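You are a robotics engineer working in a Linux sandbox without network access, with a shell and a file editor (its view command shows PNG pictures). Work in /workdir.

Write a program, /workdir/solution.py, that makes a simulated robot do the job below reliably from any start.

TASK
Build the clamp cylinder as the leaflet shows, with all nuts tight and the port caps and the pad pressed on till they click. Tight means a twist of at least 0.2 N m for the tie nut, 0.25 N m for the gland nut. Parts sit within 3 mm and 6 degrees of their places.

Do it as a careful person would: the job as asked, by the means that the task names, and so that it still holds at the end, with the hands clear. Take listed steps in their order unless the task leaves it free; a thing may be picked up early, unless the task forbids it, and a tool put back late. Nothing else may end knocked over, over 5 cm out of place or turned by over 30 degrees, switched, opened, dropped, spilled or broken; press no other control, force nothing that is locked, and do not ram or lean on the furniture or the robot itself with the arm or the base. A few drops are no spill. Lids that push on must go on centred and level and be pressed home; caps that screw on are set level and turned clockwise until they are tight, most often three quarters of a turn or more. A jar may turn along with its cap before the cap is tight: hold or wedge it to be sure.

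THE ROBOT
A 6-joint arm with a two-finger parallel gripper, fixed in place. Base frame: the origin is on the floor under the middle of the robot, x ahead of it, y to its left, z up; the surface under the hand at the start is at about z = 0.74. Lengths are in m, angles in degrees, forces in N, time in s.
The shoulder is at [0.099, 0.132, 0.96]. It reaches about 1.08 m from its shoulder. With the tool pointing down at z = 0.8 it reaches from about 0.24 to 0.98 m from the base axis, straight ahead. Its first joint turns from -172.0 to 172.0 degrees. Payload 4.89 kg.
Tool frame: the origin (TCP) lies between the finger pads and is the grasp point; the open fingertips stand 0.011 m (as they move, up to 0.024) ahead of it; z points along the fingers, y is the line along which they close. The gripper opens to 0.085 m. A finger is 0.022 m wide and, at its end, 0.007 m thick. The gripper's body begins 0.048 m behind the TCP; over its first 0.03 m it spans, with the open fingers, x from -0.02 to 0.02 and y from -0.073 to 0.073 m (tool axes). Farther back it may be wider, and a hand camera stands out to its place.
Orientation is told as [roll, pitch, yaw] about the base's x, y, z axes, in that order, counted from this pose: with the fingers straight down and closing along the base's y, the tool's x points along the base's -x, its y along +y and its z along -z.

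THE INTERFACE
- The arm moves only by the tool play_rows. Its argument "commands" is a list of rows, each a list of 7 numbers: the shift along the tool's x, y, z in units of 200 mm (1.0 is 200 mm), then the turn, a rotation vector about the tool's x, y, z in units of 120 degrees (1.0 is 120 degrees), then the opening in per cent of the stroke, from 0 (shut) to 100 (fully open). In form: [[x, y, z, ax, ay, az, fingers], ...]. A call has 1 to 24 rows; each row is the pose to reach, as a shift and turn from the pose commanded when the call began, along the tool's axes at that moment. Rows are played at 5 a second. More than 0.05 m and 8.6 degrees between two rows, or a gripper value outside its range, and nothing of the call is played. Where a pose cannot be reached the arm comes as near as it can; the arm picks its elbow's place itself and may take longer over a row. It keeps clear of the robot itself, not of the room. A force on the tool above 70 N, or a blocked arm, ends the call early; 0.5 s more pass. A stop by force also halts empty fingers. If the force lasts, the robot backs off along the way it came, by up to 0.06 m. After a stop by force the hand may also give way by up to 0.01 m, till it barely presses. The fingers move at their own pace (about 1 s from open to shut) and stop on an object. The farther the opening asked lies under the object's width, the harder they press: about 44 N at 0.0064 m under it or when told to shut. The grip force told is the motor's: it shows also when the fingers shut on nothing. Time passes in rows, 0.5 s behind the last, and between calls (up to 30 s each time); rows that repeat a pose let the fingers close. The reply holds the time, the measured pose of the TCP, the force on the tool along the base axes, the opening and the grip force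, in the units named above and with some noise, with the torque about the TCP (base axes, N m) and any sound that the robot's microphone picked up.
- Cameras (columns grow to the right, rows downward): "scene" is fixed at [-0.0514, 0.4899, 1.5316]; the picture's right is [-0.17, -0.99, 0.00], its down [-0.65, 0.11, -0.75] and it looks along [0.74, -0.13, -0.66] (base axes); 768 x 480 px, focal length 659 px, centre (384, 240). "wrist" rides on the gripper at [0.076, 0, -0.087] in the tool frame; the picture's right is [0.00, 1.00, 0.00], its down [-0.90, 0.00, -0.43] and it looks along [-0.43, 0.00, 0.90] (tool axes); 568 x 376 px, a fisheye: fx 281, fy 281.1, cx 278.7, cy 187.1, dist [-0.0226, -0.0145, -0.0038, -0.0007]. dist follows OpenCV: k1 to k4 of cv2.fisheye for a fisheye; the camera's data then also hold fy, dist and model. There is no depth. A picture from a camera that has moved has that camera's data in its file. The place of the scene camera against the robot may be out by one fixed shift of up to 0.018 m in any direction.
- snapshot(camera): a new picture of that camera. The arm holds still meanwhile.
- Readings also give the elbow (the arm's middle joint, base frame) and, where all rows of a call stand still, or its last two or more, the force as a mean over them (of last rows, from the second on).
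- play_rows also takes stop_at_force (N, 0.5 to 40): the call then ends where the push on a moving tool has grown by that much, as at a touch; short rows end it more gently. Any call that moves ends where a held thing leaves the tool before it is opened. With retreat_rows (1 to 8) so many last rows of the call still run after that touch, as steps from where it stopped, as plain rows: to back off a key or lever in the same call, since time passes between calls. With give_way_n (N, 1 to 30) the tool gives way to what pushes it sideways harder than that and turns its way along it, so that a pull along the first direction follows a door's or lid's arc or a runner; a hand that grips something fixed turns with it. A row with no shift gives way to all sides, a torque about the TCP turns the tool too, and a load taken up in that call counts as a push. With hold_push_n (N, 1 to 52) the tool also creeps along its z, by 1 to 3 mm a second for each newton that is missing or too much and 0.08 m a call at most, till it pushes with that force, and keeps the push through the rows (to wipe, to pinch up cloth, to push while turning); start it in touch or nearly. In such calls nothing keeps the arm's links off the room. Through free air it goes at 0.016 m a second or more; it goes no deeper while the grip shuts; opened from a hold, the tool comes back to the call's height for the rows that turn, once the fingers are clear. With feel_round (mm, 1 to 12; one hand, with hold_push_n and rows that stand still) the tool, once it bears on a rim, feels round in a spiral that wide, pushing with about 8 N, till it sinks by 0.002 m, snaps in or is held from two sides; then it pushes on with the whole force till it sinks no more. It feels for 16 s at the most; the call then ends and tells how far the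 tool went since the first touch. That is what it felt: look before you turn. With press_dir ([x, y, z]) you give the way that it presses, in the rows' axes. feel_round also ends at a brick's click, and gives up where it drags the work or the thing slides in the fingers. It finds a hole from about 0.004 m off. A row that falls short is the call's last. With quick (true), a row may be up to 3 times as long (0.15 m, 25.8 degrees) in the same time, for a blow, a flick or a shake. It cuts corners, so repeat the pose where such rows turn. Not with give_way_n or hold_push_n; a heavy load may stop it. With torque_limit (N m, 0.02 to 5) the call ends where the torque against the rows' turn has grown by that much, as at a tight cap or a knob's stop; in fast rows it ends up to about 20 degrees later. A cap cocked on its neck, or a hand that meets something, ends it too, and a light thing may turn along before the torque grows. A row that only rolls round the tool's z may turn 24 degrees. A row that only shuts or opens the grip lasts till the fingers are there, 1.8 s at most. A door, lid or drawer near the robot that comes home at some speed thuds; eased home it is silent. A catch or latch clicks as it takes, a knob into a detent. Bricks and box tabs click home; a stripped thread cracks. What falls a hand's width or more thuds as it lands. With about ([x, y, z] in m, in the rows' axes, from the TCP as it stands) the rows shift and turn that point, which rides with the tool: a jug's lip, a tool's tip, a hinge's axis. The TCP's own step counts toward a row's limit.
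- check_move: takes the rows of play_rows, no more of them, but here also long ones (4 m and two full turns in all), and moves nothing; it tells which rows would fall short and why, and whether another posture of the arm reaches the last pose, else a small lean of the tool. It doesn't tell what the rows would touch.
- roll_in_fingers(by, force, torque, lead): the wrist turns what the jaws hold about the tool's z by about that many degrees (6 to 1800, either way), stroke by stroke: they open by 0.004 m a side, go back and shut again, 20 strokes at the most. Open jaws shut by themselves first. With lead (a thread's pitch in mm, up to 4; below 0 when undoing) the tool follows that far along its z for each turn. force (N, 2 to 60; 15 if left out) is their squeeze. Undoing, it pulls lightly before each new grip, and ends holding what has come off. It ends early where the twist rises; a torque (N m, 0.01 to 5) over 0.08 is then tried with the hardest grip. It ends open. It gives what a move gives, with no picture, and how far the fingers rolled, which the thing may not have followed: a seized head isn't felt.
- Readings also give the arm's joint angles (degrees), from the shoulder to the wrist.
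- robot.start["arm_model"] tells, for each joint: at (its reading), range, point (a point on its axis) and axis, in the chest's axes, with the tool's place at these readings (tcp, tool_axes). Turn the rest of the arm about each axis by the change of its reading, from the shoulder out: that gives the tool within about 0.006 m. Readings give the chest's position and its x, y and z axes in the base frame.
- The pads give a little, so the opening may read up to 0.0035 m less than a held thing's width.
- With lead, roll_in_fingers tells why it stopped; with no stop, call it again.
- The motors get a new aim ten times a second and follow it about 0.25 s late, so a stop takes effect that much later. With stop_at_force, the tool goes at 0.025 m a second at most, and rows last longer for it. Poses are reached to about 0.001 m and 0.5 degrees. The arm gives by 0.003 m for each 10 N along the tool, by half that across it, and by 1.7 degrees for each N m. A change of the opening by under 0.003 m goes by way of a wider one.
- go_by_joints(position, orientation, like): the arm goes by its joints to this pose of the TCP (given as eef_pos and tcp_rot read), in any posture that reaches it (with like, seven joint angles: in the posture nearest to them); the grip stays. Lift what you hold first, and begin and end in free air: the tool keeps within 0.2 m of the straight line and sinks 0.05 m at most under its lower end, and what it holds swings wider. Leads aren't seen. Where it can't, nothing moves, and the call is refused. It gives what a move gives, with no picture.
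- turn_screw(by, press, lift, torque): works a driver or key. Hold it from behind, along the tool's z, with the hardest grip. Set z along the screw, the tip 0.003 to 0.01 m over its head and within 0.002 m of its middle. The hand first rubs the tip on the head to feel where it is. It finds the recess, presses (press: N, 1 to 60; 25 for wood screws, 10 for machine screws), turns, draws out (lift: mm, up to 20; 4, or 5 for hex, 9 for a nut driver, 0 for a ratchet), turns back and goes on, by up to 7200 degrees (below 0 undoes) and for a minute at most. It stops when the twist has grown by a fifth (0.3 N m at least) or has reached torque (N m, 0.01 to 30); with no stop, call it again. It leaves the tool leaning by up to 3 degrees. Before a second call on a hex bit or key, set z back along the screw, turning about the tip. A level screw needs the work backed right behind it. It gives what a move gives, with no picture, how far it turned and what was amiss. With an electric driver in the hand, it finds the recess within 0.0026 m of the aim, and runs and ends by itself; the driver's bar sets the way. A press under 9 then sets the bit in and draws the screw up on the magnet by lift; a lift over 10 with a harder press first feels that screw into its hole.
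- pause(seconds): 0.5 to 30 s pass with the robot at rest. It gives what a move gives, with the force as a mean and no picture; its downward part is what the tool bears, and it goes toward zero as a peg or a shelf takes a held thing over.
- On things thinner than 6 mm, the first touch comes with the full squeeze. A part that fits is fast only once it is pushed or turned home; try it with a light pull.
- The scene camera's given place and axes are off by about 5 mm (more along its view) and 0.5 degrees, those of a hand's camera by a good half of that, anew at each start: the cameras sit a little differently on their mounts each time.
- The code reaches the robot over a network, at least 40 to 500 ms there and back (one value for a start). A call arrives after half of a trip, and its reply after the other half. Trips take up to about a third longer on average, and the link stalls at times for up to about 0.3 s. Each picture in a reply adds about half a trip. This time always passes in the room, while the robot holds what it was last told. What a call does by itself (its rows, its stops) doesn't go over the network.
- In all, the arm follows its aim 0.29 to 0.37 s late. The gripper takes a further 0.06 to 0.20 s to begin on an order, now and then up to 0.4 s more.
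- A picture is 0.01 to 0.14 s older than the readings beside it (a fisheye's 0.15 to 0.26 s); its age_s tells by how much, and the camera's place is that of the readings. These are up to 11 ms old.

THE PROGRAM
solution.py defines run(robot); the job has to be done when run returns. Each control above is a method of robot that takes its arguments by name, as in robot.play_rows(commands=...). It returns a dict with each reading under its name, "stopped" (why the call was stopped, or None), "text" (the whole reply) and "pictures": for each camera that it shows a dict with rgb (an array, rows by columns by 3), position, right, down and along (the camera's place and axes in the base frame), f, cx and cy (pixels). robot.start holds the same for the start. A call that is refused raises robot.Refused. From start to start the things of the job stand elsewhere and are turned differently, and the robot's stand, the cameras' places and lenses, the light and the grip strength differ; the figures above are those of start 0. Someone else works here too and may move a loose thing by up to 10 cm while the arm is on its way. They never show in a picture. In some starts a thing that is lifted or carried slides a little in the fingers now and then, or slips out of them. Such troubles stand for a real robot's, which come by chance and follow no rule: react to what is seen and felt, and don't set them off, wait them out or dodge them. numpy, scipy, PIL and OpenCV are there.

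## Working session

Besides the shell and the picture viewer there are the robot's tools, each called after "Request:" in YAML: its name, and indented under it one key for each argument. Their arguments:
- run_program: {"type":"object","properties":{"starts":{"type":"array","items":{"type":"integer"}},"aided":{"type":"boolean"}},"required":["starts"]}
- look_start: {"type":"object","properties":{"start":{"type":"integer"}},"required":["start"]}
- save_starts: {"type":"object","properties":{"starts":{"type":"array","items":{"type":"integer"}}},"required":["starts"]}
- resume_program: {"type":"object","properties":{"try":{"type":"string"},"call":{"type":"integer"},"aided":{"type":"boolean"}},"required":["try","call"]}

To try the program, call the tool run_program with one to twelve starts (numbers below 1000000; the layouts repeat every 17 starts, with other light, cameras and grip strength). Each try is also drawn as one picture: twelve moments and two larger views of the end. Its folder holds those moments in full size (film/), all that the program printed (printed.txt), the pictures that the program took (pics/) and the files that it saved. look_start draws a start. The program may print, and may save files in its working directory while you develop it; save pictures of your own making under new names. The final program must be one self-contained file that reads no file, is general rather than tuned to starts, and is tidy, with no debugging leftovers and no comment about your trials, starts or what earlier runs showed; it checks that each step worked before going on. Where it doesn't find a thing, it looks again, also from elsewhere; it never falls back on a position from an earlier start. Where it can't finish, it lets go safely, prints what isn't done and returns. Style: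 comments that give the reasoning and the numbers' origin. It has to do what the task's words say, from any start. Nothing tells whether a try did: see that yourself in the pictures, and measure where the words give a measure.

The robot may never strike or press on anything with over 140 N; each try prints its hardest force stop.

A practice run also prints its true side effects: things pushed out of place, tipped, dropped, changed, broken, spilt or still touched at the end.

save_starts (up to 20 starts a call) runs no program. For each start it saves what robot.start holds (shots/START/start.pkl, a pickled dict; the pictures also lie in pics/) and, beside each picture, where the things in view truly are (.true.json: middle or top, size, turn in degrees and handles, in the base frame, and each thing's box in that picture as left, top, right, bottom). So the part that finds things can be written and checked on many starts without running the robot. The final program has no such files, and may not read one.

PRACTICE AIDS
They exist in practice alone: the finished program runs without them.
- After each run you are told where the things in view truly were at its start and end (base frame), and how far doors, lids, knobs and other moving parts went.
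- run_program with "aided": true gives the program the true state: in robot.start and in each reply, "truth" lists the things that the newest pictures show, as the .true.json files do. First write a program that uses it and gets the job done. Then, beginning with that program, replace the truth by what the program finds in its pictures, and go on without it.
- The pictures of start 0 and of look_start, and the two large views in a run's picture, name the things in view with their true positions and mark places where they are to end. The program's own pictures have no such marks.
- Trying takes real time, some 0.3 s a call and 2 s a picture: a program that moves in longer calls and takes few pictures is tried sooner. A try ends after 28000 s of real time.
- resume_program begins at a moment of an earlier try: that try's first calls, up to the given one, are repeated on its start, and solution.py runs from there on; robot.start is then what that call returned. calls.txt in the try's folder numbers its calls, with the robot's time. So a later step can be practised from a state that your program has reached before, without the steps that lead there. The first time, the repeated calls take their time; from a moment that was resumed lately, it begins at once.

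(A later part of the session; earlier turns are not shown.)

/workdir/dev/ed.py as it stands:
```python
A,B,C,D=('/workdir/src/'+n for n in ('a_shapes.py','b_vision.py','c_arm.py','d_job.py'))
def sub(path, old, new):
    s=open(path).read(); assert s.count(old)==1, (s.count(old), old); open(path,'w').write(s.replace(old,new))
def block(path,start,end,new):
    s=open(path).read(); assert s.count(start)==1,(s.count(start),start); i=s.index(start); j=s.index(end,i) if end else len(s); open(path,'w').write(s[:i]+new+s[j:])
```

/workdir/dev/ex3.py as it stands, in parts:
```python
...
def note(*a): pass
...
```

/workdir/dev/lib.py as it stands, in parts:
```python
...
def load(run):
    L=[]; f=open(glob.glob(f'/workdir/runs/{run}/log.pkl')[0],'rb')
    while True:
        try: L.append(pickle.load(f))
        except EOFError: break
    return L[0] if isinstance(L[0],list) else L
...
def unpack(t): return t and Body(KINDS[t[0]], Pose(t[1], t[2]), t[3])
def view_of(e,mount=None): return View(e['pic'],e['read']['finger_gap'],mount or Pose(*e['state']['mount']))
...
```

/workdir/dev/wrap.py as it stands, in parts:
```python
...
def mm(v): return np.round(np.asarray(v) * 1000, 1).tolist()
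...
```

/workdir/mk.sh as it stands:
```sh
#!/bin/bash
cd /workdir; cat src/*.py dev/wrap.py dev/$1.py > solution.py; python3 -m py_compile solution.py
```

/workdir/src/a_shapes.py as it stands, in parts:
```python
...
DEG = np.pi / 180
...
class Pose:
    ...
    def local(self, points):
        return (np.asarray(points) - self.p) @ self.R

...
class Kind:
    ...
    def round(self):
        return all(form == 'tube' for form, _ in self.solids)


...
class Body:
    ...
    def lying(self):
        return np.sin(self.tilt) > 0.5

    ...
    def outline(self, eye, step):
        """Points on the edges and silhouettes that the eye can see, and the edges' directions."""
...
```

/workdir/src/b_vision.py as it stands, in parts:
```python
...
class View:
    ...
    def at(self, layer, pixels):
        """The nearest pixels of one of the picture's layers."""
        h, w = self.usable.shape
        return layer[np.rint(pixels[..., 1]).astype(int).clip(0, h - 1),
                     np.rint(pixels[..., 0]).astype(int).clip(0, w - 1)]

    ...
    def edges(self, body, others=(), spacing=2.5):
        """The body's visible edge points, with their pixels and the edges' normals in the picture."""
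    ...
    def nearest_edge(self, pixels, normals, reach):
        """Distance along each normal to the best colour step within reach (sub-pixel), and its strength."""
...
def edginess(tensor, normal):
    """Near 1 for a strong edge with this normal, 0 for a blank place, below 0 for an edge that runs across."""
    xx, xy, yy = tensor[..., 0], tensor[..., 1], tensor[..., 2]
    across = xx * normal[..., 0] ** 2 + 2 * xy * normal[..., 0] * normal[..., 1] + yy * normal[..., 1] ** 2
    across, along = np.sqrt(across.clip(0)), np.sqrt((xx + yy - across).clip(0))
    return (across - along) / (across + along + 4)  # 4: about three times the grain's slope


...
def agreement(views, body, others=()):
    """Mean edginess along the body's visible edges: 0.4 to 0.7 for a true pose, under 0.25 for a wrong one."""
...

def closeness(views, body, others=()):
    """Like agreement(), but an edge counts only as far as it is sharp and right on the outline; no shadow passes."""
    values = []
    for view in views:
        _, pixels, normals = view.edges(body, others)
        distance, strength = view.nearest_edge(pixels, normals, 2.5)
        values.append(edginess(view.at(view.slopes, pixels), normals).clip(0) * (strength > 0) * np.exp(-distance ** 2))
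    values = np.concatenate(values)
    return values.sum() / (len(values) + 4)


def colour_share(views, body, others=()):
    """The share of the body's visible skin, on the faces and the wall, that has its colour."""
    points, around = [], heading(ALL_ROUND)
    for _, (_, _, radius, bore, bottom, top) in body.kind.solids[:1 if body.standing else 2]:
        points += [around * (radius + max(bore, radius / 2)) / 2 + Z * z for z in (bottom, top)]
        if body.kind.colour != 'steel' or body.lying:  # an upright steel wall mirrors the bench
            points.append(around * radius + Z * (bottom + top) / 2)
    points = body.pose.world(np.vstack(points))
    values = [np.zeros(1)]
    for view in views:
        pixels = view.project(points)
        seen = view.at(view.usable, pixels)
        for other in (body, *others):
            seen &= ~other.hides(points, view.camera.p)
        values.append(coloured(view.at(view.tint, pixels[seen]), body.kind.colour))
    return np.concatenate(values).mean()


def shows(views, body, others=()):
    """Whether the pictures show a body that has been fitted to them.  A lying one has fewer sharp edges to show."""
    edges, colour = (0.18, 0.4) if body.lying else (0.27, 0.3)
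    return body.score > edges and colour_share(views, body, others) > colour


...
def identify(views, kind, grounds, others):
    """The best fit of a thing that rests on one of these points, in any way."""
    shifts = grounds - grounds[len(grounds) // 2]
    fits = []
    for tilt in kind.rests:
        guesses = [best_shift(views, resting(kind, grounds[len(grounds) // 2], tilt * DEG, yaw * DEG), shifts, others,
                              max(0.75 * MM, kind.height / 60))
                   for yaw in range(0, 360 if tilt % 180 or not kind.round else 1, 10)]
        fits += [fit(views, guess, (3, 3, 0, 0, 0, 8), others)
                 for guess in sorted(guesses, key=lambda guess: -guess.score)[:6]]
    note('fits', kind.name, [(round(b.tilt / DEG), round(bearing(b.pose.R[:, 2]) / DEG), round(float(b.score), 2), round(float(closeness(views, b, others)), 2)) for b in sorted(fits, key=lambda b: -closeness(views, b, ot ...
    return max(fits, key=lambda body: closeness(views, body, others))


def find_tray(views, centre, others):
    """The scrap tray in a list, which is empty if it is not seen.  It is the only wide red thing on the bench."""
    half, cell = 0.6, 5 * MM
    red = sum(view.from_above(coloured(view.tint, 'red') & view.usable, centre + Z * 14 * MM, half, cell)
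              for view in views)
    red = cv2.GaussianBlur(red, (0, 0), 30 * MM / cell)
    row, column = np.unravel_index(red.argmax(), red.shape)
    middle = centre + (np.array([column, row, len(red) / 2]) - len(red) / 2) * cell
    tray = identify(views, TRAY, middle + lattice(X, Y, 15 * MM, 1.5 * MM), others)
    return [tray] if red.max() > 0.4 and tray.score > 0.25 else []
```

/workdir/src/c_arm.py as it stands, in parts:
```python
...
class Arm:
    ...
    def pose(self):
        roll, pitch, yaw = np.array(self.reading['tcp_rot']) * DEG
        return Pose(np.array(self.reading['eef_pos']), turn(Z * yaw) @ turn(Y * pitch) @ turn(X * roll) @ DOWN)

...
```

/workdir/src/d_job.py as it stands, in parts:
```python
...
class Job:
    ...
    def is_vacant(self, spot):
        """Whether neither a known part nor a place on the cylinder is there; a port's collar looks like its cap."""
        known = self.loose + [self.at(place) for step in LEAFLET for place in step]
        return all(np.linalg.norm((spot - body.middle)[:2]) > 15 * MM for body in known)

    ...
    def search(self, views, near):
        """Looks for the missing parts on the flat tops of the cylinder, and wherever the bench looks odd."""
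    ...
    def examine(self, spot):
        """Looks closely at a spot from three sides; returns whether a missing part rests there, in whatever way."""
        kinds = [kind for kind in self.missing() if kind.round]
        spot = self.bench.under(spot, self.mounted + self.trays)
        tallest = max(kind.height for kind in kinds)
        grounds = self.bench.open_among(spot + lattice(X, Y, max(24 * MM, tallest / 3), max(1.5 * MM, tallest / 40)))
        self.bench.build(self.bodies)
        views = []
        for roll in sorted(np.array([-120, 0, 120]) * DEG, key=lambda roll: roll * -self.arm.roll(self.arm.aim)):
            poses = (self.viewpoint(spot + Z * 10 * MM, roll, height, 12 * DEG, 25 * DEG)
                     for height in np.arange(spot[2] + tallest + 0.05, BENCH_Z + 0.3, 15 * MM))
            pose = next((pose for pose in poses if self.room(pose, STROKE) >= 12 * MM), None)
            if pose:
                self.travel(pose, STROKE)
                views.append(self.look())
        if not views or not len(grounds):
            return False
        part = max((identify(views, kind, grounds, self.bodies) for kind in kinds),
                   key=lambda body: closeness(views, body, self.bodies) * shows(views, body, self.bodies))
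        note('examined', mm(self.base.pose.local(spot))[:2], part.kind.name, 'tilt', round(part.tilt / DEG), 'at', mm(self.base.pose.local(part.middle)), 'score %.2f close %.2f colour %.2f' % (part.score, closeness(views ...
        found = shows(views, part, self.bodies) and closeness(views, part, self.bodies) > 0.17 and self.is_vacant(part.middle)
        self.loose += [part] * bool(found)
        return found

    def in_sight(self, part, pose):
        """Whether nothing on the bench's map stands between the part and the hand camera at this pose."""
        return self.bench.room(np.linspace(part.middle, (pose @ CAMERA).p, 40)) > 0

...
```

View /workdir/v/a.png

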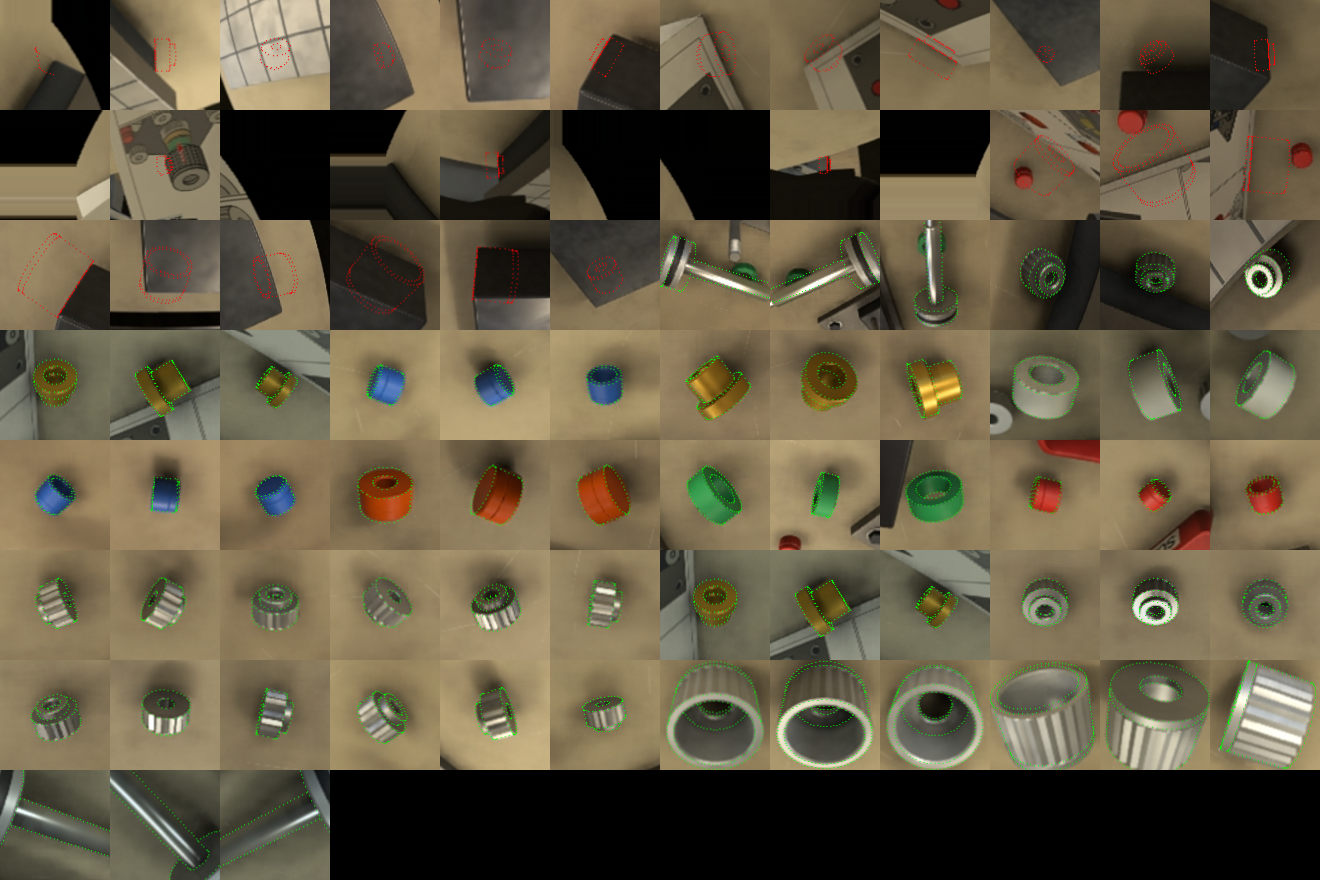

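```bash
cd /workdir && cat > /tmp/f.py <<'E'
exec(open('/workdir/dev/lib.py').read())
for r in pickle.load(open('/workdir/v/lying.pkl','rb')):
    b=unpack(r['body']); O=[unpack(t) for t in r['others']]; V=[view_of(e) for e in r['E']]
    print(r['true'],b.kind.name,round(b.tilt/DEG),'close',sorted(round(float(closeness([v],b,O)),2) for v in V),'agree',sorted(round(float(agreement([v],b,O)),2) for v in V),'col',sorted(round(float(colour_share([v],b,O)),2) for v in V))
E
python3 /tmp/f.py
```

```text
0 tie nut 90 close [0.0, 0.13, 0.27] agree [-0.19, 0.2, 0.3] col [0.0, 0.29, 0.97]
0 tie nut 90 close [0.03, 0.03, 0.54] agree [-0.02, 0.03, 0.53] col [0.7, 0.97, 0.98]
0 tie nut 90 close [0.02, 0.08, 0.35] agree [-0.04, 0.06, 0.44] col [0.34, 0.45, 0.85]
0 tie nut 90 close [0.04, 0.08, 0.47] agree [0.01, 0.1, 0.45] col [0.0, 0.17, 0.97]
0 tie nut 90 close [0.0, 0.0, 0.17] agree [0.0, 0.0, 0.18] col [0.0, 0.0, 0.98]
0 tie nut 90 close [0.0, 0.0, 0.38] agree [0.0, 0.0, 0.37] col [0.0, 0.0, 0.81]
0 tie nut 90 close [0.0, 0.0, 0.35] agree [0.0, 0.0, 0.33] col [0.0, 0.0, 0.76]
0 gland nut 90 close [0.04, 0.04, 0.49] agree [0.03, 0.03, 0.49] col [0.24, 0.45, 0.84]
0 gland nut 90 close [0.01, 0.05, 0.35] agree [-0.03, 0.03, 0.35] col [0.51, 0.51, 0.82]
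0 gland nut 90 close [0.04, 0.06, 0.35] agree [0.02, 0.05, 0.35] col [0.71, 0.73, 0.98]
1 piston rod 100 close [0.16, 0.16, 0.19] agree [0.22, 0.23, 0.34] col [0.75, 0.82, 0.84]
1 tie nut 180 close [0.22, 0.25, 0.27] agree [0.29, 0.33, 0.52] col [0.97, 0.97, 0.98]
1 gland bush 74 close [0.21, 0.24, 0.28] agree [0.32, 0.33, 0.41] col [0.89, 0.92, 0.98]
1 blue port cap 90 close [0.3, 0.31, 0.41] agree [0.43, 0.44, 0.51] col [0.66, 0.85, 0.85]
1 gland bush 74 close [0.23, 0.26, 0.28] agree [0.35, 0.38, 0.43] col [0.65, 0.77, 0.98]
1 stop ring 90 close [0.27, 0.28, 0.38] agree [0.38, 0.38, 0.52] col [0.89, 0.97, 0.97]
1 blue port cap 90 close [0.34, 0.35, 0.44] agree [0.4, 0.54, 0.55] col [0.69, 0.9, 0.96]
1 clamp pad 90 close [0.21, 0.28, 0.3] agree [0.49, 0.5, 0.53] col [0.92, 0.97, 0.97]
1 wiper 90 close [0.41, 0.45, 0.48] agree [0.52, 0.56, 0.57] col [0.86, 0.97, 0.97]
1 red port cap 90 close [0.27, 0.38, 0.39] agree [0.38, 0.47, 0.49] col [0.74, 0.92, 0.98]
1 tie nut 90 close [0.2, 0.26, 0.35] agree [0.27, 0.32, 0.42] col [0.53, 0.64, 0.98]
1 tie nut 90 close [0.18, 0.25, 0.3] agree [0.23, 0.32, 0.35] col [0.42, 0.96, 0.97]
1 gland bush 74 close [0.21, 0.24, 0.28] agree [0.32, 0.33, 0.41] col [0.89, 0.92, 0.98]
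1 tie nut 180 close [0.28, 0.36, 0.4] agree [0.39, 0.5, 0.51] col [0.97, 0.97, 0.98]
1 tie nut 90 close [0.16, 0.23, 0.29] agree [0.28, 0.3, 0.42] col [0.9, 0.97, 0.97]
1 tie nut 90 close [0.23, 0.27, 0.32] agree [0.33, 0.35, 0.4] col [0.69, 0.97, 0.98]
1 gland nut 180 close [0.31, 0.33, 0.34] agree [0.46, 0.51, 0.52] col [0.97, 0.97, 0.97]
1 gland nut 90 close [0.1, 0.25, 0.31] agree [0.21, 0.36, 0.45] col [0.86, 0.98, 0.98]
1 piston rod 100 close [0.17, 0.21, 0.38] agree [0.29, 0.34, 0.47] col [0.85, 0.88, 0.98]
```

```bash
cd /workdir && python3 - <<'E'
exec(open('/workdir/dev/ed.py').read())
block(B,"def closeness(","def colour_share(",'''def closeness(views, body, others=()):
    """Like agreement(), but for each picture, and an edge counts only as far as it is sharp and right on the outline."""
    values = []
    for view in views:
        _, pixels, normals = view.edges(body, others)
        distance, strength = view.nearest_edge(pixels, normals, 2.5)
        merit = edginess(view.at(view.slopes, pixels), normals).clip(0) * (strength > 0) * np.exp(-distance ** 2)
        values.append(merit.sum() / (len(merit) + 4))
    return np.array(values)


''')
block(B,"    note('fits'","def find_tray(","    return max(fits, key=lambda body: closeness(views, body, others).sum())\n\n\n")
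block(D,"        part = max((identify(","    def in_sight(",'''        # The edge of a big thing can fit a lying part well in one picture, but not in two.
        fits = [identify(views, kind, grounds, self.bodies) for kind in kinds]
        merits = [np.median(closeness(views, part, self.bodies)) * shows(views, part, self.bodies) for part in fits]
        part = fits[np.argmax(merits)]
        note('examined', mm(self.base.pose.local(spot))[:2], part.kind.name, 'tilt', round(part.tilt / DEG), 'at', mm(self.base.pose.local(part.middle)), 'score %.2f close %.2f colour %.2f' % (part.score, max(merits), colour_share(views, part, self.bodies)))
        if max(merits) < 0.15 or not self.is_vacant(part.middle):
            return False
        self.loose.append(part)
        return True

''')
E
grep -n "closeness" src/*.py | cut -c1-140; ./mk.sh full
```

```text
src/b_vision.py:162:def closeness(views, body, others=()):
src/b_vision.py:370:    return max(fits, key=lambda body: closeness(views, body, others).sum())
src/d_job.py:271:        merits = [np.median(closeness(views, part, self.bodies)) * shows(views, part, self.bodies) for part in fits]
```

Request:
run_program:
  starts: [17,18,19,20,21,22,23,24,25,26,27,28]
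  aided: true

```text
start 17: the program ran to its end; ended at 1718 s after 823 calls; force stops 0; side effects: none; picture: runs/019_start17/film.png
truly, at the start (base frame, m): cylinder barrel middle [0.538, 0.715, 0.767], turned -56.0 degrees; piston rod middle [0.618, 0.312, 0.802], turned 96.0 degrees; stop ring middle [0.48, 0.367, 0.748], turned 134.0 degrees; cylinder head middle [0.678, 0.541, 0.757], turned -50.0 degrees; gland bush middle [0.758, 0.02, 0.752], turned -40.0 degrees; wiper middle [0.699, 0.222, 0.745], turned 161.0 degrees; tie nut middle [0.526, 0.487, 0.748], turned -128.0 degrees; tie nut middle [0.63, 0.458, 0.748], turned -46.0 degrees; tie nut middle [0.945, 0.073, 0.748], turned 120.0 degrees; tie nut middle [0.52, 0.408, 0.748], turned 148.0 degrees; port cap middle [0.48, 0.537, 0.747], turned 31.0 degrees; port cap middle [0.814, 0.447, 0.747], turned 78.0 degrees; gland nut middle [0.945, -0.022, 0.756], turned 70.0 degrees; clamp pad middle [0.887, 0.365, 0.748], turned -18.0 degrees
truly, at the end (base frame, m): cylinder barrel middle [0.743, 0.346, 0.793], turned -101.0 degrees; piston rod middle [0.742, 0.346, 0.835], turned 125.0 degrees; cylinder head middle [0.754, 0.334, 0.834], turned -45.0 degrees; tie nut middle [0.798, 0.346, 0.845], turned -88.0 degrees; tie nut middle [0.742, 0.291, 0.844], turned 45.0 degrees; tie nut middle [0.742, 0.402, 0.844], turned -117.0 degrees; tie nut middle [0.687, 0.346, 0.844], turned 96.0 degrees; port cap middle [0.689, 0.4, 0.776], turned -62.0 degrees; port cap middle [0.796, 0.292, 0.847], turned -130.0 degrees; gland nut middle [0.742, 0.346, 0.859], turned -126.0 degrees; clamp pad middle [0.742, 0.346, 0.896], turned -33.0 degrees; leaflet middle [0.908, 0.554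, 0.873], turned -45.0 degrees; scrap tray middle [0.905, 0.226, 0.754], turned -45.0 degrees
DONE 1714 s 821 calls

start 18: the program ran to its end; ended at 2030 s after 925 calls; force stops 0; side effects: none; picture: runs/019_start18/film.png
truly, at the start (base frame, m): cylinder barrel middle [0.851, -0.284, 0.767], turned -126.0 degrees; piston rod middle [0.507, -0.327, 0.802], turned 164.0 degrees; stop ring middle [0.686, -0.497, 0.748], turned -68.0 degrees; cylinder head middle [0.661, -0.178, 0.757], turned -136.0 degrees; gland bush middle [0.429, -0.749, 0.752], turned -116.0 degrees; wiper middle [0.587, -0.572, 0.745], turned 163.0 degrees; tie nut middle [0.795, -0.335, 0.748], turned -31.0 degrees; tie nut middle [0.614, -0.278, 0.748], turned -28.0 degrees; tie nut middle [0.563, -0.629, 0.748], turned -46.0 degrees; tie nut middle [0.386, -0.826, 0.748], turned -4.0 degrees; port cap middle [0.743, -0.306, 0.747], turned -26.0 degrees; port cap middle [0.434, -0.38, 0.747], turned 115.0 degrees; gland nut middle [0.334, -0.359, 0.756], turned -113.0 degrees; clamp pad middle [0.362, -0.477, 0.748], turned 137.0 degrees
truly, at the end (base frame, m): cylinder barrel middle [0.558, -0.46, 0.793], turned -141.0 degrees; piston rod middle [0.558, -0.46, 0.835], turned 164.0 degrees; cylinder head middle [0.546, -0.471, 0.834], turned -135.0 degrees; tie nut middle [0.503, -0.46, 0.844], turned 36.0 degrees; tie nut middle [0.559, -0.404, 0.844], turned -93.0 degrees; tie nut middle [0.559, -0.515, 0.845], turned 3.0 degrees; tie nut middle [0.614, -0.46, 0.844], turned 110.0 degrees; port cap middle [0.612, -0.406, 0.776], turned -131.0 degrees; port cap middle [0.504, -0.513, 0.847], turned 130.0 degrees; gland nut middle [0.558, -0.459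, 0.859], turned -4.0 degrees; clamp pad middle [0.558, -0.46, 0.896], turned 166.0 degrees; leaflet middle [0.766, -0.625, 0.873], turned -135.0 degrees; scrap tray middle [0.438, -0.622, 0.754], turned -135.0 degrees
gland nut: its thread has not caught
DONE 2025 s 923 calls

start 19: the program ran to its end; ended at 1865 s after 947 calls; force stops 0; side effects: none; picture: runs/019_start19/film.png
truly, at the start (base frame, m): cylinder barrel middle [0.189, 0.563, 0.767], turned -66.0 degrees; piston rod middle [0.111, 0.829, 0.802], turned 172.0 degrees; stop ring middle [-0.03, 0.907, 0.748], turned 74.0 degrees; cylinder head middle [-0.026, 0.684, 0.757], turned 133.0 degrees; gland bush middle [0.481, 0.511, 0.752], turned -165.0 degrees; wiper middle [0.101, 0.764, 0.745], turned -137.0 degrees; tie nut middle [0.218, 0.824, 0.748], turned -48.0 degrees; tie nut middle [0.524, 0.637, 0.748], turned -155.0 degrees; tie nut middle [0.245, 0.486, 0.748], turned 83.0 degrees; tie nut middle [0.41, 0.412, 0.748], turned 174.0 degrees; port cap middle [0.165, 0.855, 0.747], turned -172.0 degrees; port cap middle [0.368, 0.536, 0.747], turned -41.0 degrees; gland nut middle [0.325, 0.617, 0.756], turned 1.0 degrees; clamp pad middle [0.467, 0.664, 0.748], turned 147.0 degrees
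truly, at the end (base frame, m): cylinder barrel middle [0.28, 0.72, 0.793], turned -36.0 degrees; piston rod middle [0.28, 0.72, 0.835], turned -172.0 degrees; cylinder head middle [0.298, 0.719, 0.834], turned 0.0 degrees; tie nut middle [0.241, 0.759, 0.844], turned 63.0 degrees; tie nut middle [0.319, 0.681, 0.844], turned -13.0 degrees; tie nut middle [0.241, 0.681, 0.844], turned 55.0 degrees; tie nut middle [0.319, 0.759, 0.845], turned -98.0 degrees; port cap middle [0.204, 0.72, 0.776], turned 112.0 degrees; port cap middle [0.357, 0.719, 0.847], turned 5.0 degrees; gland nut middle [0.281, 0.719, 0.859], turned 134.0 degrees; clamp pad middle [0.28, 0.72, 0.896], turned 177.0 degrees; leaflet middle [0.25, 0.984, 0.873], turned 0.0 degrees; scrap tray middle [0.48, 0.75, 0.754], turned 0.0 degrees
tie nut: it is no longer where it was seen
DONE 1861 s 945 calls

start 20: the program ran to its end; ended at 2032 s after 913 calls; force stops 0; side effects: none; picture: runs/019_start20/film.png
truly, at the start (base frame, m): cylinder barrel middle [0.252, 0.429, 0.767], turned 0.0 degrees; piston rod middle [0.317, 0.33, 0.802], turned 151.0 degrees; stop ring middle [0.117, 0.595, 0.748], turned -28.0 degrees; cylinder head middle [0.019, 0.452, 0.757], turned -179.0 degrees; gland bush middle [0.459, 0.291, 0.752], turned -139.0 degrees; wiper middle [0.393, 0.664, 0.745], turned 109.0 degrees; tie nut middle [0.435, 0.371, 0.748], turned -56.0 degrees; tie nut middle [0.324, 0.469, 0.748], turned -72.0 degrees; tie nut middle [0.45, 0.693, 0.748], turned -100.0 degrees; tie nut middle [0.323, 0.664, 0.748], turned -15.0 degrees; port cap middle [0.133, 0.66, 0.747], turned 3.0 degrees; port cap middle [0.421, 0.423, 0.747], turned -30.0 degrees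; gland nut middle [0.644, 0.557, 0.756], turned 67.0 degrees; clamp pad middle [0.7, 0.358, 0.748], turned -171.0 degrees
truly, at the end (base frame, m): cylinder barrel middle [0.331, 0.57, 0.793], turned 45.0 degrees; piston rod middle [0.331, 0.57, 0.835], turned -148.0 degrees; cylinder head middle [0.348, 0.569, 0.834], turned 0.0 degrees; tie nut middle [0.291, 0.531, 0.844], turned -77.0 degrees; tie nut middle [0.369, 0.609, 0.844], turned -97.0 degrees; tie nut middle [0.291, 0.609, 0.844], turned 0.0 degrees; tie nut middle [0.369, 0.531, 0.844], turned -56.0 degrees; port cap middle [0.254, 0.57, 0.776], turned -69.0 degrees; port cap middle [0.407, 0.569, 0.847], turned 25.0 degrees; gland nut middle [0.331, 0.569, 0.859], turned -127.0 degrees; clamp pad middle [0.331, 0.57, 0.896], turned -96.0 degrees; scrap tray middle [0.53, 0.6, 0.754], turned 0.0 degrees; leaflet middle [0.196, 0.831, 0.873], turned 0.0 degrees
head: it sticks 24 mm too high
head: it has slid in the fingers
DONE 2027 s 911 calls

start 21: the program ran to its end; ended at 1846 s after 953 calls; force stops 0; side effects: none; picture: runs/019_start21/film.png
truly, at the start (base frame, m): cylinder barrel middle [0.487, 0.569, 0.767], turned 117.0 degrees; piston rod middle [0.219, 0.512, 0.802], turned -174.0 degrees; stop ring middle [0.115, 0.64, 0.748], turned 84.0 degrees; cylinder head middle [0.248, 0.69, 0.757], turned -107.0 degrees; gland bush middle [0.499, 0.402, 0.752], turned -89.0 degrees; wiper middle [0.732, 0.586, 0.745], turned 170.0 degrees; tie nut middle [0.366, 0.771, 0.748], turned 158.0 degrees; tie nut middle [0.444, 0.784, 0.748], turned -118.0 degrees; tie nut middle [0.663, 0.786, 0.748], turned 77.0 degrees; tie nut middle [0.635, 0.589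, 0.748], turned 17.0 degrees; port cap middle [0.151, 0.701, 0.747], turned 59.0 degrees; port cap middle [0.545, 0.49, 0.747], turned -170.0 degrees; gland nut middle [0.779, 0.684, 0.756], turned 133.0 degrees; clamp pad middle [0.583, 0.591, 0.748], turned -31.0 degrees
truly, at the end (base frame, m): cylinder barrel middle [0.431, 0.67, 0.794], turned 147.0 degrees; piston rod middle [0.431, 0.67, 0.835], turned -145.0 degrees; cylinder head middle [0.448, 0.669, 0.834], turned -1.0 degrees; tie nut middle [0.469, 0.709, 0.845], turned -113.0 degrees; tie nut middle [0.469, 0.631, 0.844], turned 8.0 degrees; tie nut middle [0.391, 0.709, 0.844], turned -89.0 degrees; tie nut middle [0.391, 0.631, 0.844], turned -21.0 degrees; port cap middle [0.354, 0.67, 0.776], turned -21.0 degrees; port cap middle [0.507, 0.669, 0.848], turned -98.0 degrees; gland nut middle [0.431, 0.669, 0.859], turned -61.0 degrees; clamp pad middle [0.431, 0.67, 0.896], turned 15.0 degrees; leaflet middle [0.41, 0.934, 0.873], turned 0.0 degrees; scrap tray middle [0.63, 0.7, 0.754], turned 0.0 degrees
red port cap: it has slid in the fingers
gland nut: it slipped out of the fingers
DONE 1843 s 951 calls

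start 22: the program ran to its end; ended at 1971 s after 931 calls; force stops 0; side effects: none; picture: runs/019_start22/film.png
truly, at the start (base frame, m): cylinder barrel middle [0.366, 0.435, 0.767], turned -31.0 degrees; piston rod middle [0.199, 0.696, 0.802], turned 120.0 degrees; stop ring middle [0.039, 0.763, 0.748], turned 36.0 degrees; cylinder head middle [0.216, 0.491, 0.757], turned -94.0 degrees; gland bush middle [0.723, 0.782, 0.752], turned -29.0 degrees; wiper middle [0.448, 0.792, 0.745], turned -100.0 degrees; tie nut middle [0.386, 0.531, 0.748], turned -89.0 degrees; tie nut middle [0.496, 0.639, 0.748], turned -108.0 degrees; tie nut middle [0.317, 0.517, 0.748], turned -123.0 degrees; tie nut middle [0.662, 0.525, 0.748], turned -161.0 degrees; port cap middle [0.282, 0.783, 0.747], turned 41.0 degrees; port cap middle [0.464, 0.521, 0.747], turned 145.0 degrees; gland nut middle [0.555, 0.57, 0.756], turned 42.0 degrees; clamp pad middle [0.684, 0.607, 0.748], turned -72.0 degrees
truly, at the end (base frame, m): cylinder barrel middle [0.381, 0.67, 0.793], turned 14.0 degrees; cylinder head middle [0.398, 0.669, 0.834], turned 0.0 degrees; tie nut middle [0.419, 0.709, 0.845], turned -21.0 degrees; tie nut middle [0.419, 0.631, 0.844], turned -122.0 degrees; tie nut middle [0.341, 0.631, 0.844], turned -147.0 degrees; tie nut middle [0.341, 0.709, 0.844], turned -13.0 degrees; port cap middle [0.304, 0.67, 0.776], turned -21.0 degrees; port cap middle [0.457, 0.669, 0.847], turned -170.0 degrees; gland nut middle [0.381, 0.669, 0.859], turned -166.0 degrees; clamp pad middle [0.381, 0.67, 0.896], turned -13.0 degrees; leaflet middle [0.35, 0.934, 0.873], turned 0.0 degrees; scrap tray middle [0.58, 0.7, 0.754], turned 0.0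 degrees
DONE 1966 s 929 calls

start 23: the program ran to its end; ended at 2217 s after 1040 calls; force stops 0; side effects: none; picture: runs/019_start23/film.png
truly, at the start (base frame, m): cylinder barrel middle [0.09, 0.734, 0.767], turned -16.0 degrees; piston rod middle [0.236, 0.83, 0.802], turned -109.0 degrees; stop ring middle [-0.057, 0.844, 0.748], turned -149.0 degrees; cylinder head middle [0.02, 0.513, 0.757], turned -120.0 degrees; gland bush middle [0.536, 0.581, 0.752], turned 74.0 degrees; wiper middle [0.316, 0.456, 0.745], turned -41.0 degrees; tie nut middle [0.195, 0.502, 0.748], turned -107.0 degrees; tie nut middle [0.245, 0.558, 0.748], turned -104.0 degrees; tie nut middle [0.634, 0.514, 0.748], turned -54.0 degrees; tie nut middle [0.174, 0.605, 0.748], turned -130.0 degrees; port cap middle [0.014, 0.754, 0.747], turned -163.0 degrees; port cap middle [0.252, 0.601, 0.747], turned -8.0 degrees; gland nut middle [0.377, 0.541, 0.756], turned 5.0 degrees; clamp pad middle [0.307, 0.815, 0.748], turned -118.0 degrees
truly, at the end (base frame, m): cylinder barrel middle [0.28, 0.72, 0.794], turned -46.0 degrees; piston rod middle [0.28, 0.72, 0.835], turned -94.0 degrees; cylinder head middle [0.298, 0.719, 0.834], turned 0.0 degrees; tie nut middle [0.241, 0.681, 0.844], turned -156.0 degrees; tie nut middle [0.319, 0.759, 0.845], turned 8.0 degrees; tie nut middle [0.241, 0.759, 0.845], turned 122.0 degrees; tie nut middle [0.319, 0.681, 0.844], turned -16.0 degrees; port cap middle [0.204, 0.72, 0.776], turned 111.0 degrees; port cap middle [0.357, 0.719, 0.848], turned 21.0 degrees; gland nut middle [0.281, 0.719, 0.859], turned 164.0 degrees; clamp pad middle [0.28, 0.72, 0.896], turned 146.0 degrees; leaflet middle [0.26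, 0.978, 0.873], turned 0.0 degrees; scrap tray middle [0.48, 0.75, 0.754], turned 0.0 degrees
stop ring: it slipped out of the fingers
gland bush: it slipped out of the fingers
gland bush: it has slid in the fingers
DONE 2213 s 1038 calls

start 24: the program ran to its end; ended at 1968 s after 952 calls; force stops 0; side effects: none; picture: runs/019_start24/film.png
truly, at the start (base frame, m): cylinder barrel middle [0.222, 0.605, 0.767], turned 148.0 degrees; piston rod middle [0.238, 0.477, 0.802], turned -22.0 degrees; stop ring middle [0.143, 0.861, 0.748], turned 158.0 degrees; cylinder head middle [0.051, 0.595, 0.757], turned 57.0 degrees; gland bush middle [0.554, 0.562, 0.752], turned 90.0 degrees; wiper middle [0.697, 0.518, 0.745], turned -142.0 degrees; tie nut middle [0.248, 0.758, 0.748], turned 91.0 degrees; tie nut middle [0.356, 0.486, 0.748], turned -113.0 degrees; tie nut middle [0.549, 0.397, 0.748], turned 109.0 degrees; tie nut middle [0.438, 0.778, 0.748], turned -13.0 degrees; port cap middle [0.207, 0.676, 0.747], turned -34.0 degrees; port cap middle [0.763, 0.66, 0.747], turned 149.0 degrees; gland nut middle [0.484, 0.541, 0.756], turned -109.0 degrees; clamp pad middle [0.478, 0.425, 0.748], turned 35.0 degrees
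truly, at the end (base frame, m): cylinder barrel middle [0.381, 0.67, 0.793], turned 178.0 degrees; cylinder head middle [0.398, 0.669, 0.834], turned 0.0 degrees; tie nut middle [0.419, 0.631, 0.844], turned -151.0 degrees; tie nut middle [0.341, 0.631, 0.844], turned -140.0 degrees; tie nut middle [0.419, 0.709, 0.845], turned -156.0 degrees; tie nut middle [0.341, 0.709, 0.844], turned 53.0 degrees; port cap middle [0.304, 0.67, 0.776], turned -94.0 degrees; port cap middle [0.457, 0.669, 0.847], turned -155.0 degrees; gland nut middle [0.381, 0.669, 0.859], turned 46.0 degrees; clamp pad middle [0.38, 0.67, 0.896], turned 95.0 degrees; leaflet middle [0.41, 0.93, 0.873], turned 0.0 degrees; scrap tray middle [0.58, 0.7, 0.754], turned 0.0 degrees
DONE 1964 s 950 calls

start 25: the program ran to its end; ended at 1725 s after 899 calls; force stops 0; side effects: none; picture: runs/019_start25/film.png
truly, at the start (base frame, m): cylinder barrel middle [0.263, 0.621, 0.767], turned -132.0 degrees; piston rod middle [0.252, 0.723, 0.802], turned 131.0 degrees; stop ring middle [0.112, 0.781, 0.748], turned 49.0 degrees; cylinder head middle [0.117, 0.56, 0.757], turned -97.0 degrees; gland bush middle [0.71, 0.569, 0.752], turned 94.0 degrees; wiper middle [0.504, 0.564, 0.745], turned 98.0 degrees; tie nut middle [0.433, 0.434, 0.748], turned -17.0 degrees; tie nut middle [0.209, 0.539, 0.748], turned -73.0 degrees; tie nut middle [0.776, 0.592, 0.748], turned -11.0 degrees; tie nut middle [0.761, 0.671, 0.748], turned 148.0 degrees; port cap middle [0.13, 0.704, 0.747], turned 56.0 degrees; port cap middle [0.578, 0.585, 0.747], turned -55.0 degrees; gland nut middle [0.572, 0.374, 0.756], turned 154.0 degrees; clamp pad middle [0.384, 0.787, 0.748],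 turned -178.0 degrees
truly, at the end (base frame, m): cylinder barrel middle [0.43, 0.67, 0.793], turned -102.0 degrees; piston rod middle [0.43, 0.669, 0.835], turned 161.0 degrees; cylinder head middle [0.448, 0.669, 0.834], turned -1.0 degrees; tie nut middle [0.469, 0.709, 0.845], turned 67.0 degrees; tie nut middle [0.391, 0.631, 0.844], turned -112.0 degrees; tie nut middle [0.469, 0.631, 0.844], turned 135.0 degrees; tie nut middle [0.391, 0.709, 0.844], turned -83.0 degrees; port cap middle [0.354, 0.67, 0.776], turned -21.0 degrees; port cap middle [0.507, 0.668, 0.847], turned -11.0 degrees; gland nut middle [0.431, 0.669, 0.859], turned -40.0 degrees; clamp pad middle [0.43, 0.669, 0.896], turned -149.0 degrees; leaflet middle [0.483, 0.925, 0.873], turned -2.0 degrees; scrap tray middle [0.63, 0.7, 0.754], turned 0.0 degrees
DONE 1721 s 897 calls

start 26: the program ran to its end; ended at 2775 s after 1174 calls; force stops 0; side effects: none; picture: runs/019_start26/film.png
truly, at the start (base frame, m): cylinder barrel middle [0.202, 0.75, 0.767], turned -123.0 degrees; piston rod middle [0.226, 0.534, 0.802], turned 47.0 degrees; stop ring middle [0.07, 0.853, 0.748], turned 19.0 degrees; cylinder head middle [0.009, 0.562, 0.757], turned -106.0 degrees; gland bush middle [0.607, 0.855, 0.752], turned 27.0 degrees; wiper middle [0.748, 0.677, 0.745], turned 175.0 degrees; tie nut middle [0.429, 0.595, 0.748], turned 148.0 degrees; tie nut middle [0.555, 0.526, 0.748], turned -107.0 degrees; tie nut middle [0.131, 0.63, 0.748], turned 130.0 degrees; tie nut middle [0.182, 0.662, 0.748], turned 95.0 degrees; port cap middle [-0.024, 0.852, 0.747], turned -138.0 degrees; port cap middle [0.418, 0.824, 0.747], turned -41.0 degrees; gland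 nut middle [0.653, 0.642, 0.756], turned 34.0 degrees; clamp pad middle [0.549, 0.608, 0.748], turned -174.0 degrees
truly, at the end (base frame, m): cylinder barrel middle [0.38, 0.72, 0.793], turned -107.0 degrees; piston rod middle [0.38, 0.72, 0.835], turned 77.0 degrees; cylinder head middle [0.398, 0.719, 0.834], turned -1.0 degrees; tie nut middle [0.419, 0.681, 0.844], turned -138.0 degrees; tie nut middle [0.341, 0.759, 0.844], turned 108.0 degrees; tie nut middle [0.341, 0.681, 0.844], turned 74.0 degrees; tie nut middle [0.419, 0.759, 0.845], turned 133.0 degrees; port cap middle [0.304, 0.72, 0.776], turned -164.0 degrees; port cap middle [0.457, 0.719, 0.847], turned -59.0 degrees; gland nut middle [0.381, 0.719, 0.859], turned 147.0 degrees; clamp pad middle [0.38, 0.72, 0.896], turned -129.0 degrees; leaflet middle [0.323, 0.959, 0.873], turned 0.0 degrees; scrap tray middle [0.58, 0.75, 0.754], turned 0.0 degrees
tie nut: it slipped out of the fingers
tie nut: it slipped out of the fingers
blue port cap: the fingers met something on the way down
blue port cap: the fingers met something on the way down
gland nut: its thread has not caught
DONE 2770 s 1172 calls

start 27: the program ran to its end; ended at 2087 s after 987 calls; force stops 0; side effects: none; picture: runs/019_start27/film.png
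truly, at the start (base frame, m): cylinder barrel middle [0.776, 0.399, 0.767], turned 151.0 degrees; piston rod middle [0.879, 0.306, 0.802], turned -89.0 degrees; stop ring middle [0.602, 0.285, 0.748], turned 73.0 degrees; cylinder head middle [0.532, 0.477, 0.757], turned -166.0 degrees; gland bush middle [0.686, 0.022, 0.752], turned 89.0 degrees; wiper middle [0.652, 0.227, 0.745], turned -110.0 degrees; tie nut middle [0.6, 0.173, 0.748], turned -64.0 degrees; tie nut middle [0.882, 0.152, 0.748], turned -125.0 degrees; tie nut middle [0.901, -0.033, 0.748], turned -27.0 degrees; tie nut middle [0.708, -0.132, 0.748], turned -41.0 degrees; port cap middle [0.903, 0.542, 0.747], turned 129.0 degrees; port cap middle [0.783, -0.135, 0.747], turned -161.0 degrees; gland nut middle [0.898, -0.157, 0.756], turned -104.0 degrees; clamp pad middle [0.555, 0.095, 0.748], turned 168.0 degrees
truly, at the end (base frame, m): cylinder barrel middle [0.77, 0.22, 0.793], turned 136.0 degrees; piston rod middle [0.77, 0.22, 0.835], turned -104.0 degrees; cylinder head middle [0.769, 0.203, 0.834], turned -90.0 degrees; tie nut middle [0.731, 0.259, 0.844], turned -150.0 degrees; tie nut middle [0.731, 0.181, 0.844], turned -59.0 degrees; tie nut middle [0.809, 0.259, 0.844], turned 73.0 degrees; tie nut middle [0.809, 0.181, 0.845], turned 35.0 degrees; port cap middle [0.77, 0.296, 0.776], turned 98.0 degrees; port cap middle [0.769, 0.144, 0.847], turned -149.0 degrees; gland nut middle [0.769, 0.22, 0.859], turned 17.0 degrees; clamp pad middle [0.77, 0.22, 0.896], turned 168.0 degrees; leaflet middle [1.024, 0.227, 0.873], turned -90.0 degrees; scrap tray middle [0.8, 0.02, 0.754], turned -90.0 degrees
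blue port cap: it slipped out of the fingers
gland bush: it slipped out of the fingers
DONE 2083 s 985 calls

start 28: the program ran to its end; ended at 1829 s after 963 calls; force stops 0; side effects: none; picture: runs/019_start28/film.png
truly, at the start (base frame, m): cylinder barrel middle [0.16, 0.579, 0.767], turned -135.0 degrees; piston rod middle [-0.038, 0.8, 0.802], turned 136.0 degrees; stop ring middle [0.176, 0.783, 0.748], turned -60.0 degrees; cylinder head middle [0.029, 0.575, 0.757], turned -1.0 degrees; gland bush middle [0.306, 0.499, 0.752], turned -172.0 degrees; wiper middle [0.36, 0.575, 0.745], turned -44.0 degrees; tie nut middle [0.491, 0.398, 0.748], turned -5.0 degrees; tie nut middle [0.338, 0.438, 0.748], turned -131.0 degrees; tie nut middle [0.16, 0.689, 0.748], turned -68.0 degrees; tie nut middle [0.512, 0.587, 0.748], turned 133.0 degrees; port cap middle [0.024, 0.744, 0.747], turned 90.0 degrees; port cap middle [0.369, 0.771, 0.747], turned -111.0 degrees; gland nut middle [0.434, 0.53, 0.756], turned 111.0 degrees; clamp pad middle [0.578, 0.591, 0.748], turned -82.0 degrees
truly, at the end (base frame, m): cylinder barrel middle [0.33, 0.67, 0.793], turned -105.0 degrees; piston rod middle [0.331, 0.669, 0.835], turned 137.0 degrees; cylinder head middle [0.348, 0.669, 0.834], turned -1.0 degrees; tie nut middle [0.369, 0.709, 0.845], turned 79.0 degrees; tie nut middle [0.291, 0.631, 0.844], turned -160.0 degrees; tie nut middle [0.369, 0.631, 0.844], turned 28.0 degrees; tie nut middle [0.291, 0.709, 0.844], turned -96.0 degrees; port cap middle [0.254, 0.67, 0.776], turned 18.0 degrees; port cap middle [0.407, 0.669, 0.847], turned -142.0 degrees; gland nut middle [0.331, 0.67, 0.859], turned -95.0 degrees; clamp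 pad middle [0.331, 0.669, 0.896], turned -35.0 degrees; leaflet middle [0.3, 0.934, 0.873], turned 0.0 degrees; scrap tray middle [0.53, 0.7, 0.754], turned 0.0 degrees
DONE 1825 s 961 calls
```

```bash
cd /workdir; cat > dev/tight.py <<'E'
import glob,re,sys
for f in sorted(glob.glob('/workdir/runs/%s*/trace.txt'%sys.argv[1])):
    out=[]; yaw=T=grip=None; held=None; sounds=set()
    for l in open(f):
        m=re.search(r'# true held True (\S+) (\S+) tool \S+ T (\S+)',l)
        if m: yaw=m[1]
        m=re.search(r' T \[\S+ \S+ (\S+)\] g \S+ ([1-9]\d)',l)
        if m: T,grip=m[1],m[2]
        m=re.search(r'# did up (\S+)',l)
        if m: out.append(f'{float(m[1]):.0f}/{T[1:]}'+(f'@{yaw[:-2] if yaw.endswith(".0") else yaw}' if yaw and len(sys.argv)>2 else ''))
        m=re.search(r'heard[^|]*',l)
        if m: sounds.add(m[0][6:40].strip())
    print(f.split('/')[-2][4:],'grip',grip,' '.join(out),[s for s in sounds if 'snap' not in s and 'thud' not in s])
E
python3 dev/tight.py 019 y
```

```text
start17 grip 35 388/.21@95 115/.18@21 350/.19@75 311/.18@-68 33/.37@96 138/.39@-81 52/.31@46 55/.36@-116 5/.31@96 13/.32@-88 7/.37@45 6/.31@-117 724/.19@-112 14/.45@-126 []
start18 grip 33 440/.21@-93 96/.18@130 250/.16@75 208/.16@174 42/.34@-93 133/.37@24 43/.32@36 70/.34@119 4/.33@-93 48/.34@8 5/.37@36 11/.31@114 6/.44@-93 10/.33@3 5/.32@35 9/.32@110 516/.21@5 15/.39@-4 []
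start19 grip 44 400/.16@54 160/.18@15 302/.16@22 221/.17@113 0/.36@55 105/.32@-70 39/.31@-12 47/.34@72 -0/.42@55 29/.33@-95 5/.31@-12 12/.35@65 2/.39@55 2/.35@-98 7/.34@-13 6/.38@63 723/.19@150 18/.45@137 1/.58@134 []
start20 grip 42 323/.16@-78 134/.16@14 241/.18@-24 206/.19@56 -0/.31@-77 92/.34@-56 52/.32@-56 36/.38@18 -0/.35@-77 30/.39@-87 6/.35@-56 16/.31@5 3/.33@-77 12/.43@-97 5/.33@-56 6/.37@0 481/.21@-116 10/.39@-127 []
start21 grip 22 429/.16@-22 138/.14@51 218/.14@44 1279/.15@4 6/.27@-21 208/.36@-75 17/.27@19 115/.33@-75 5/.29@-21 145/.28@-110 10/.29@14 15/.27@-85 4/.28@-21 7/.27@-113 11/.28@8 9/.32@-89 957/.21@-53 7/.35@-61 []
start22 grip 38 415/.17@-149 125/.2@108 235/.17@-78 223/.18@37 4/.32@-148 105/.35@10 67/.34@-119 38/.31@1 5/.34@-147 37/.35@-15 8/.31@-121 16/.33@-10 5/.34@-147 13/.37@-21 5/.34@-122 9/.31@-14 483/.19@-156 9/.38@-166 []
start23 grip 22 475/.16@-157 95/.14@-148 290/.16@46 628/.19@-156 6/.31@-157 294/.27@59 130/.27@-16 98/.28@144 5/.29@-157 41/.27@24 4/.32@-16 53/.27@126 5/.28@-157 49/.27@8 6/.28@-16 8/.28@122 266/.22@172 15/.34@164 []
start24 grip 23 448/.16@-141 150/.16@-26 379/.15@-126 312/.16@112 6/.31@-141 114/.27@-115 28/.28@-147 98/.28@66 5/.28@-141 38/.27@-146 9/.28@-151 16/.3@56 5/.27@-141 29/.27@-156 5/.29@-151 7/.28@53 516/.19@55 15/.38@46 []
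start25 grip 28 345/.16@-114 163/.17@-177 222/.17@173 284/.22@-53 6/.39@-112 110/.33@99 55/.34@141 27/.33@-74 5/.35@-112 32/.31@77 9/.31@138 14/.35@-82 5/.32@-112 30/.31@67 8/.34@135 5/.33@-83 727/.19@-33 13/.44@-40 []
start26 grip 36 361/.16@72 107/.16@-80 304/.16@-103 198/.16@-176 5/.47@73 102/.32@-175 40/.31@-136 56/.34@132 4/.42@73 63/.35@146 1/.39@-138 16/.34@114 5/.35@73 17/.33@133 -1/.31@-138 11/.37@108 522/.24@157 15/.4@147 []
start27 grip 34 465/.16@-151 151/.16@-173 236/.2@-21 200/.18@149 7/.32@-151 127/.31@96 51/.31@-49 78/.35@96 5/.4@-151 67/.35@58 12/.32@-55 23/.32@80 4/.38@-151 27/.33@35 10/.35@-59 12/.31@72 494/.21@20 4/.42@17 []
start28 grip 25 379/.16@-162 152/.18@-159 300/.18@64 236/.16@-34 5/.33@-161 109/.31@122 43/.29@29 164/.31@-86 4/.36@-161 129/.33@79 6/.31@28 14/.3@-95 6/.4@-160 5/.29@79 5/.34@28 7/.32@-97 252/.22@-86 16/.35@-95 []
```

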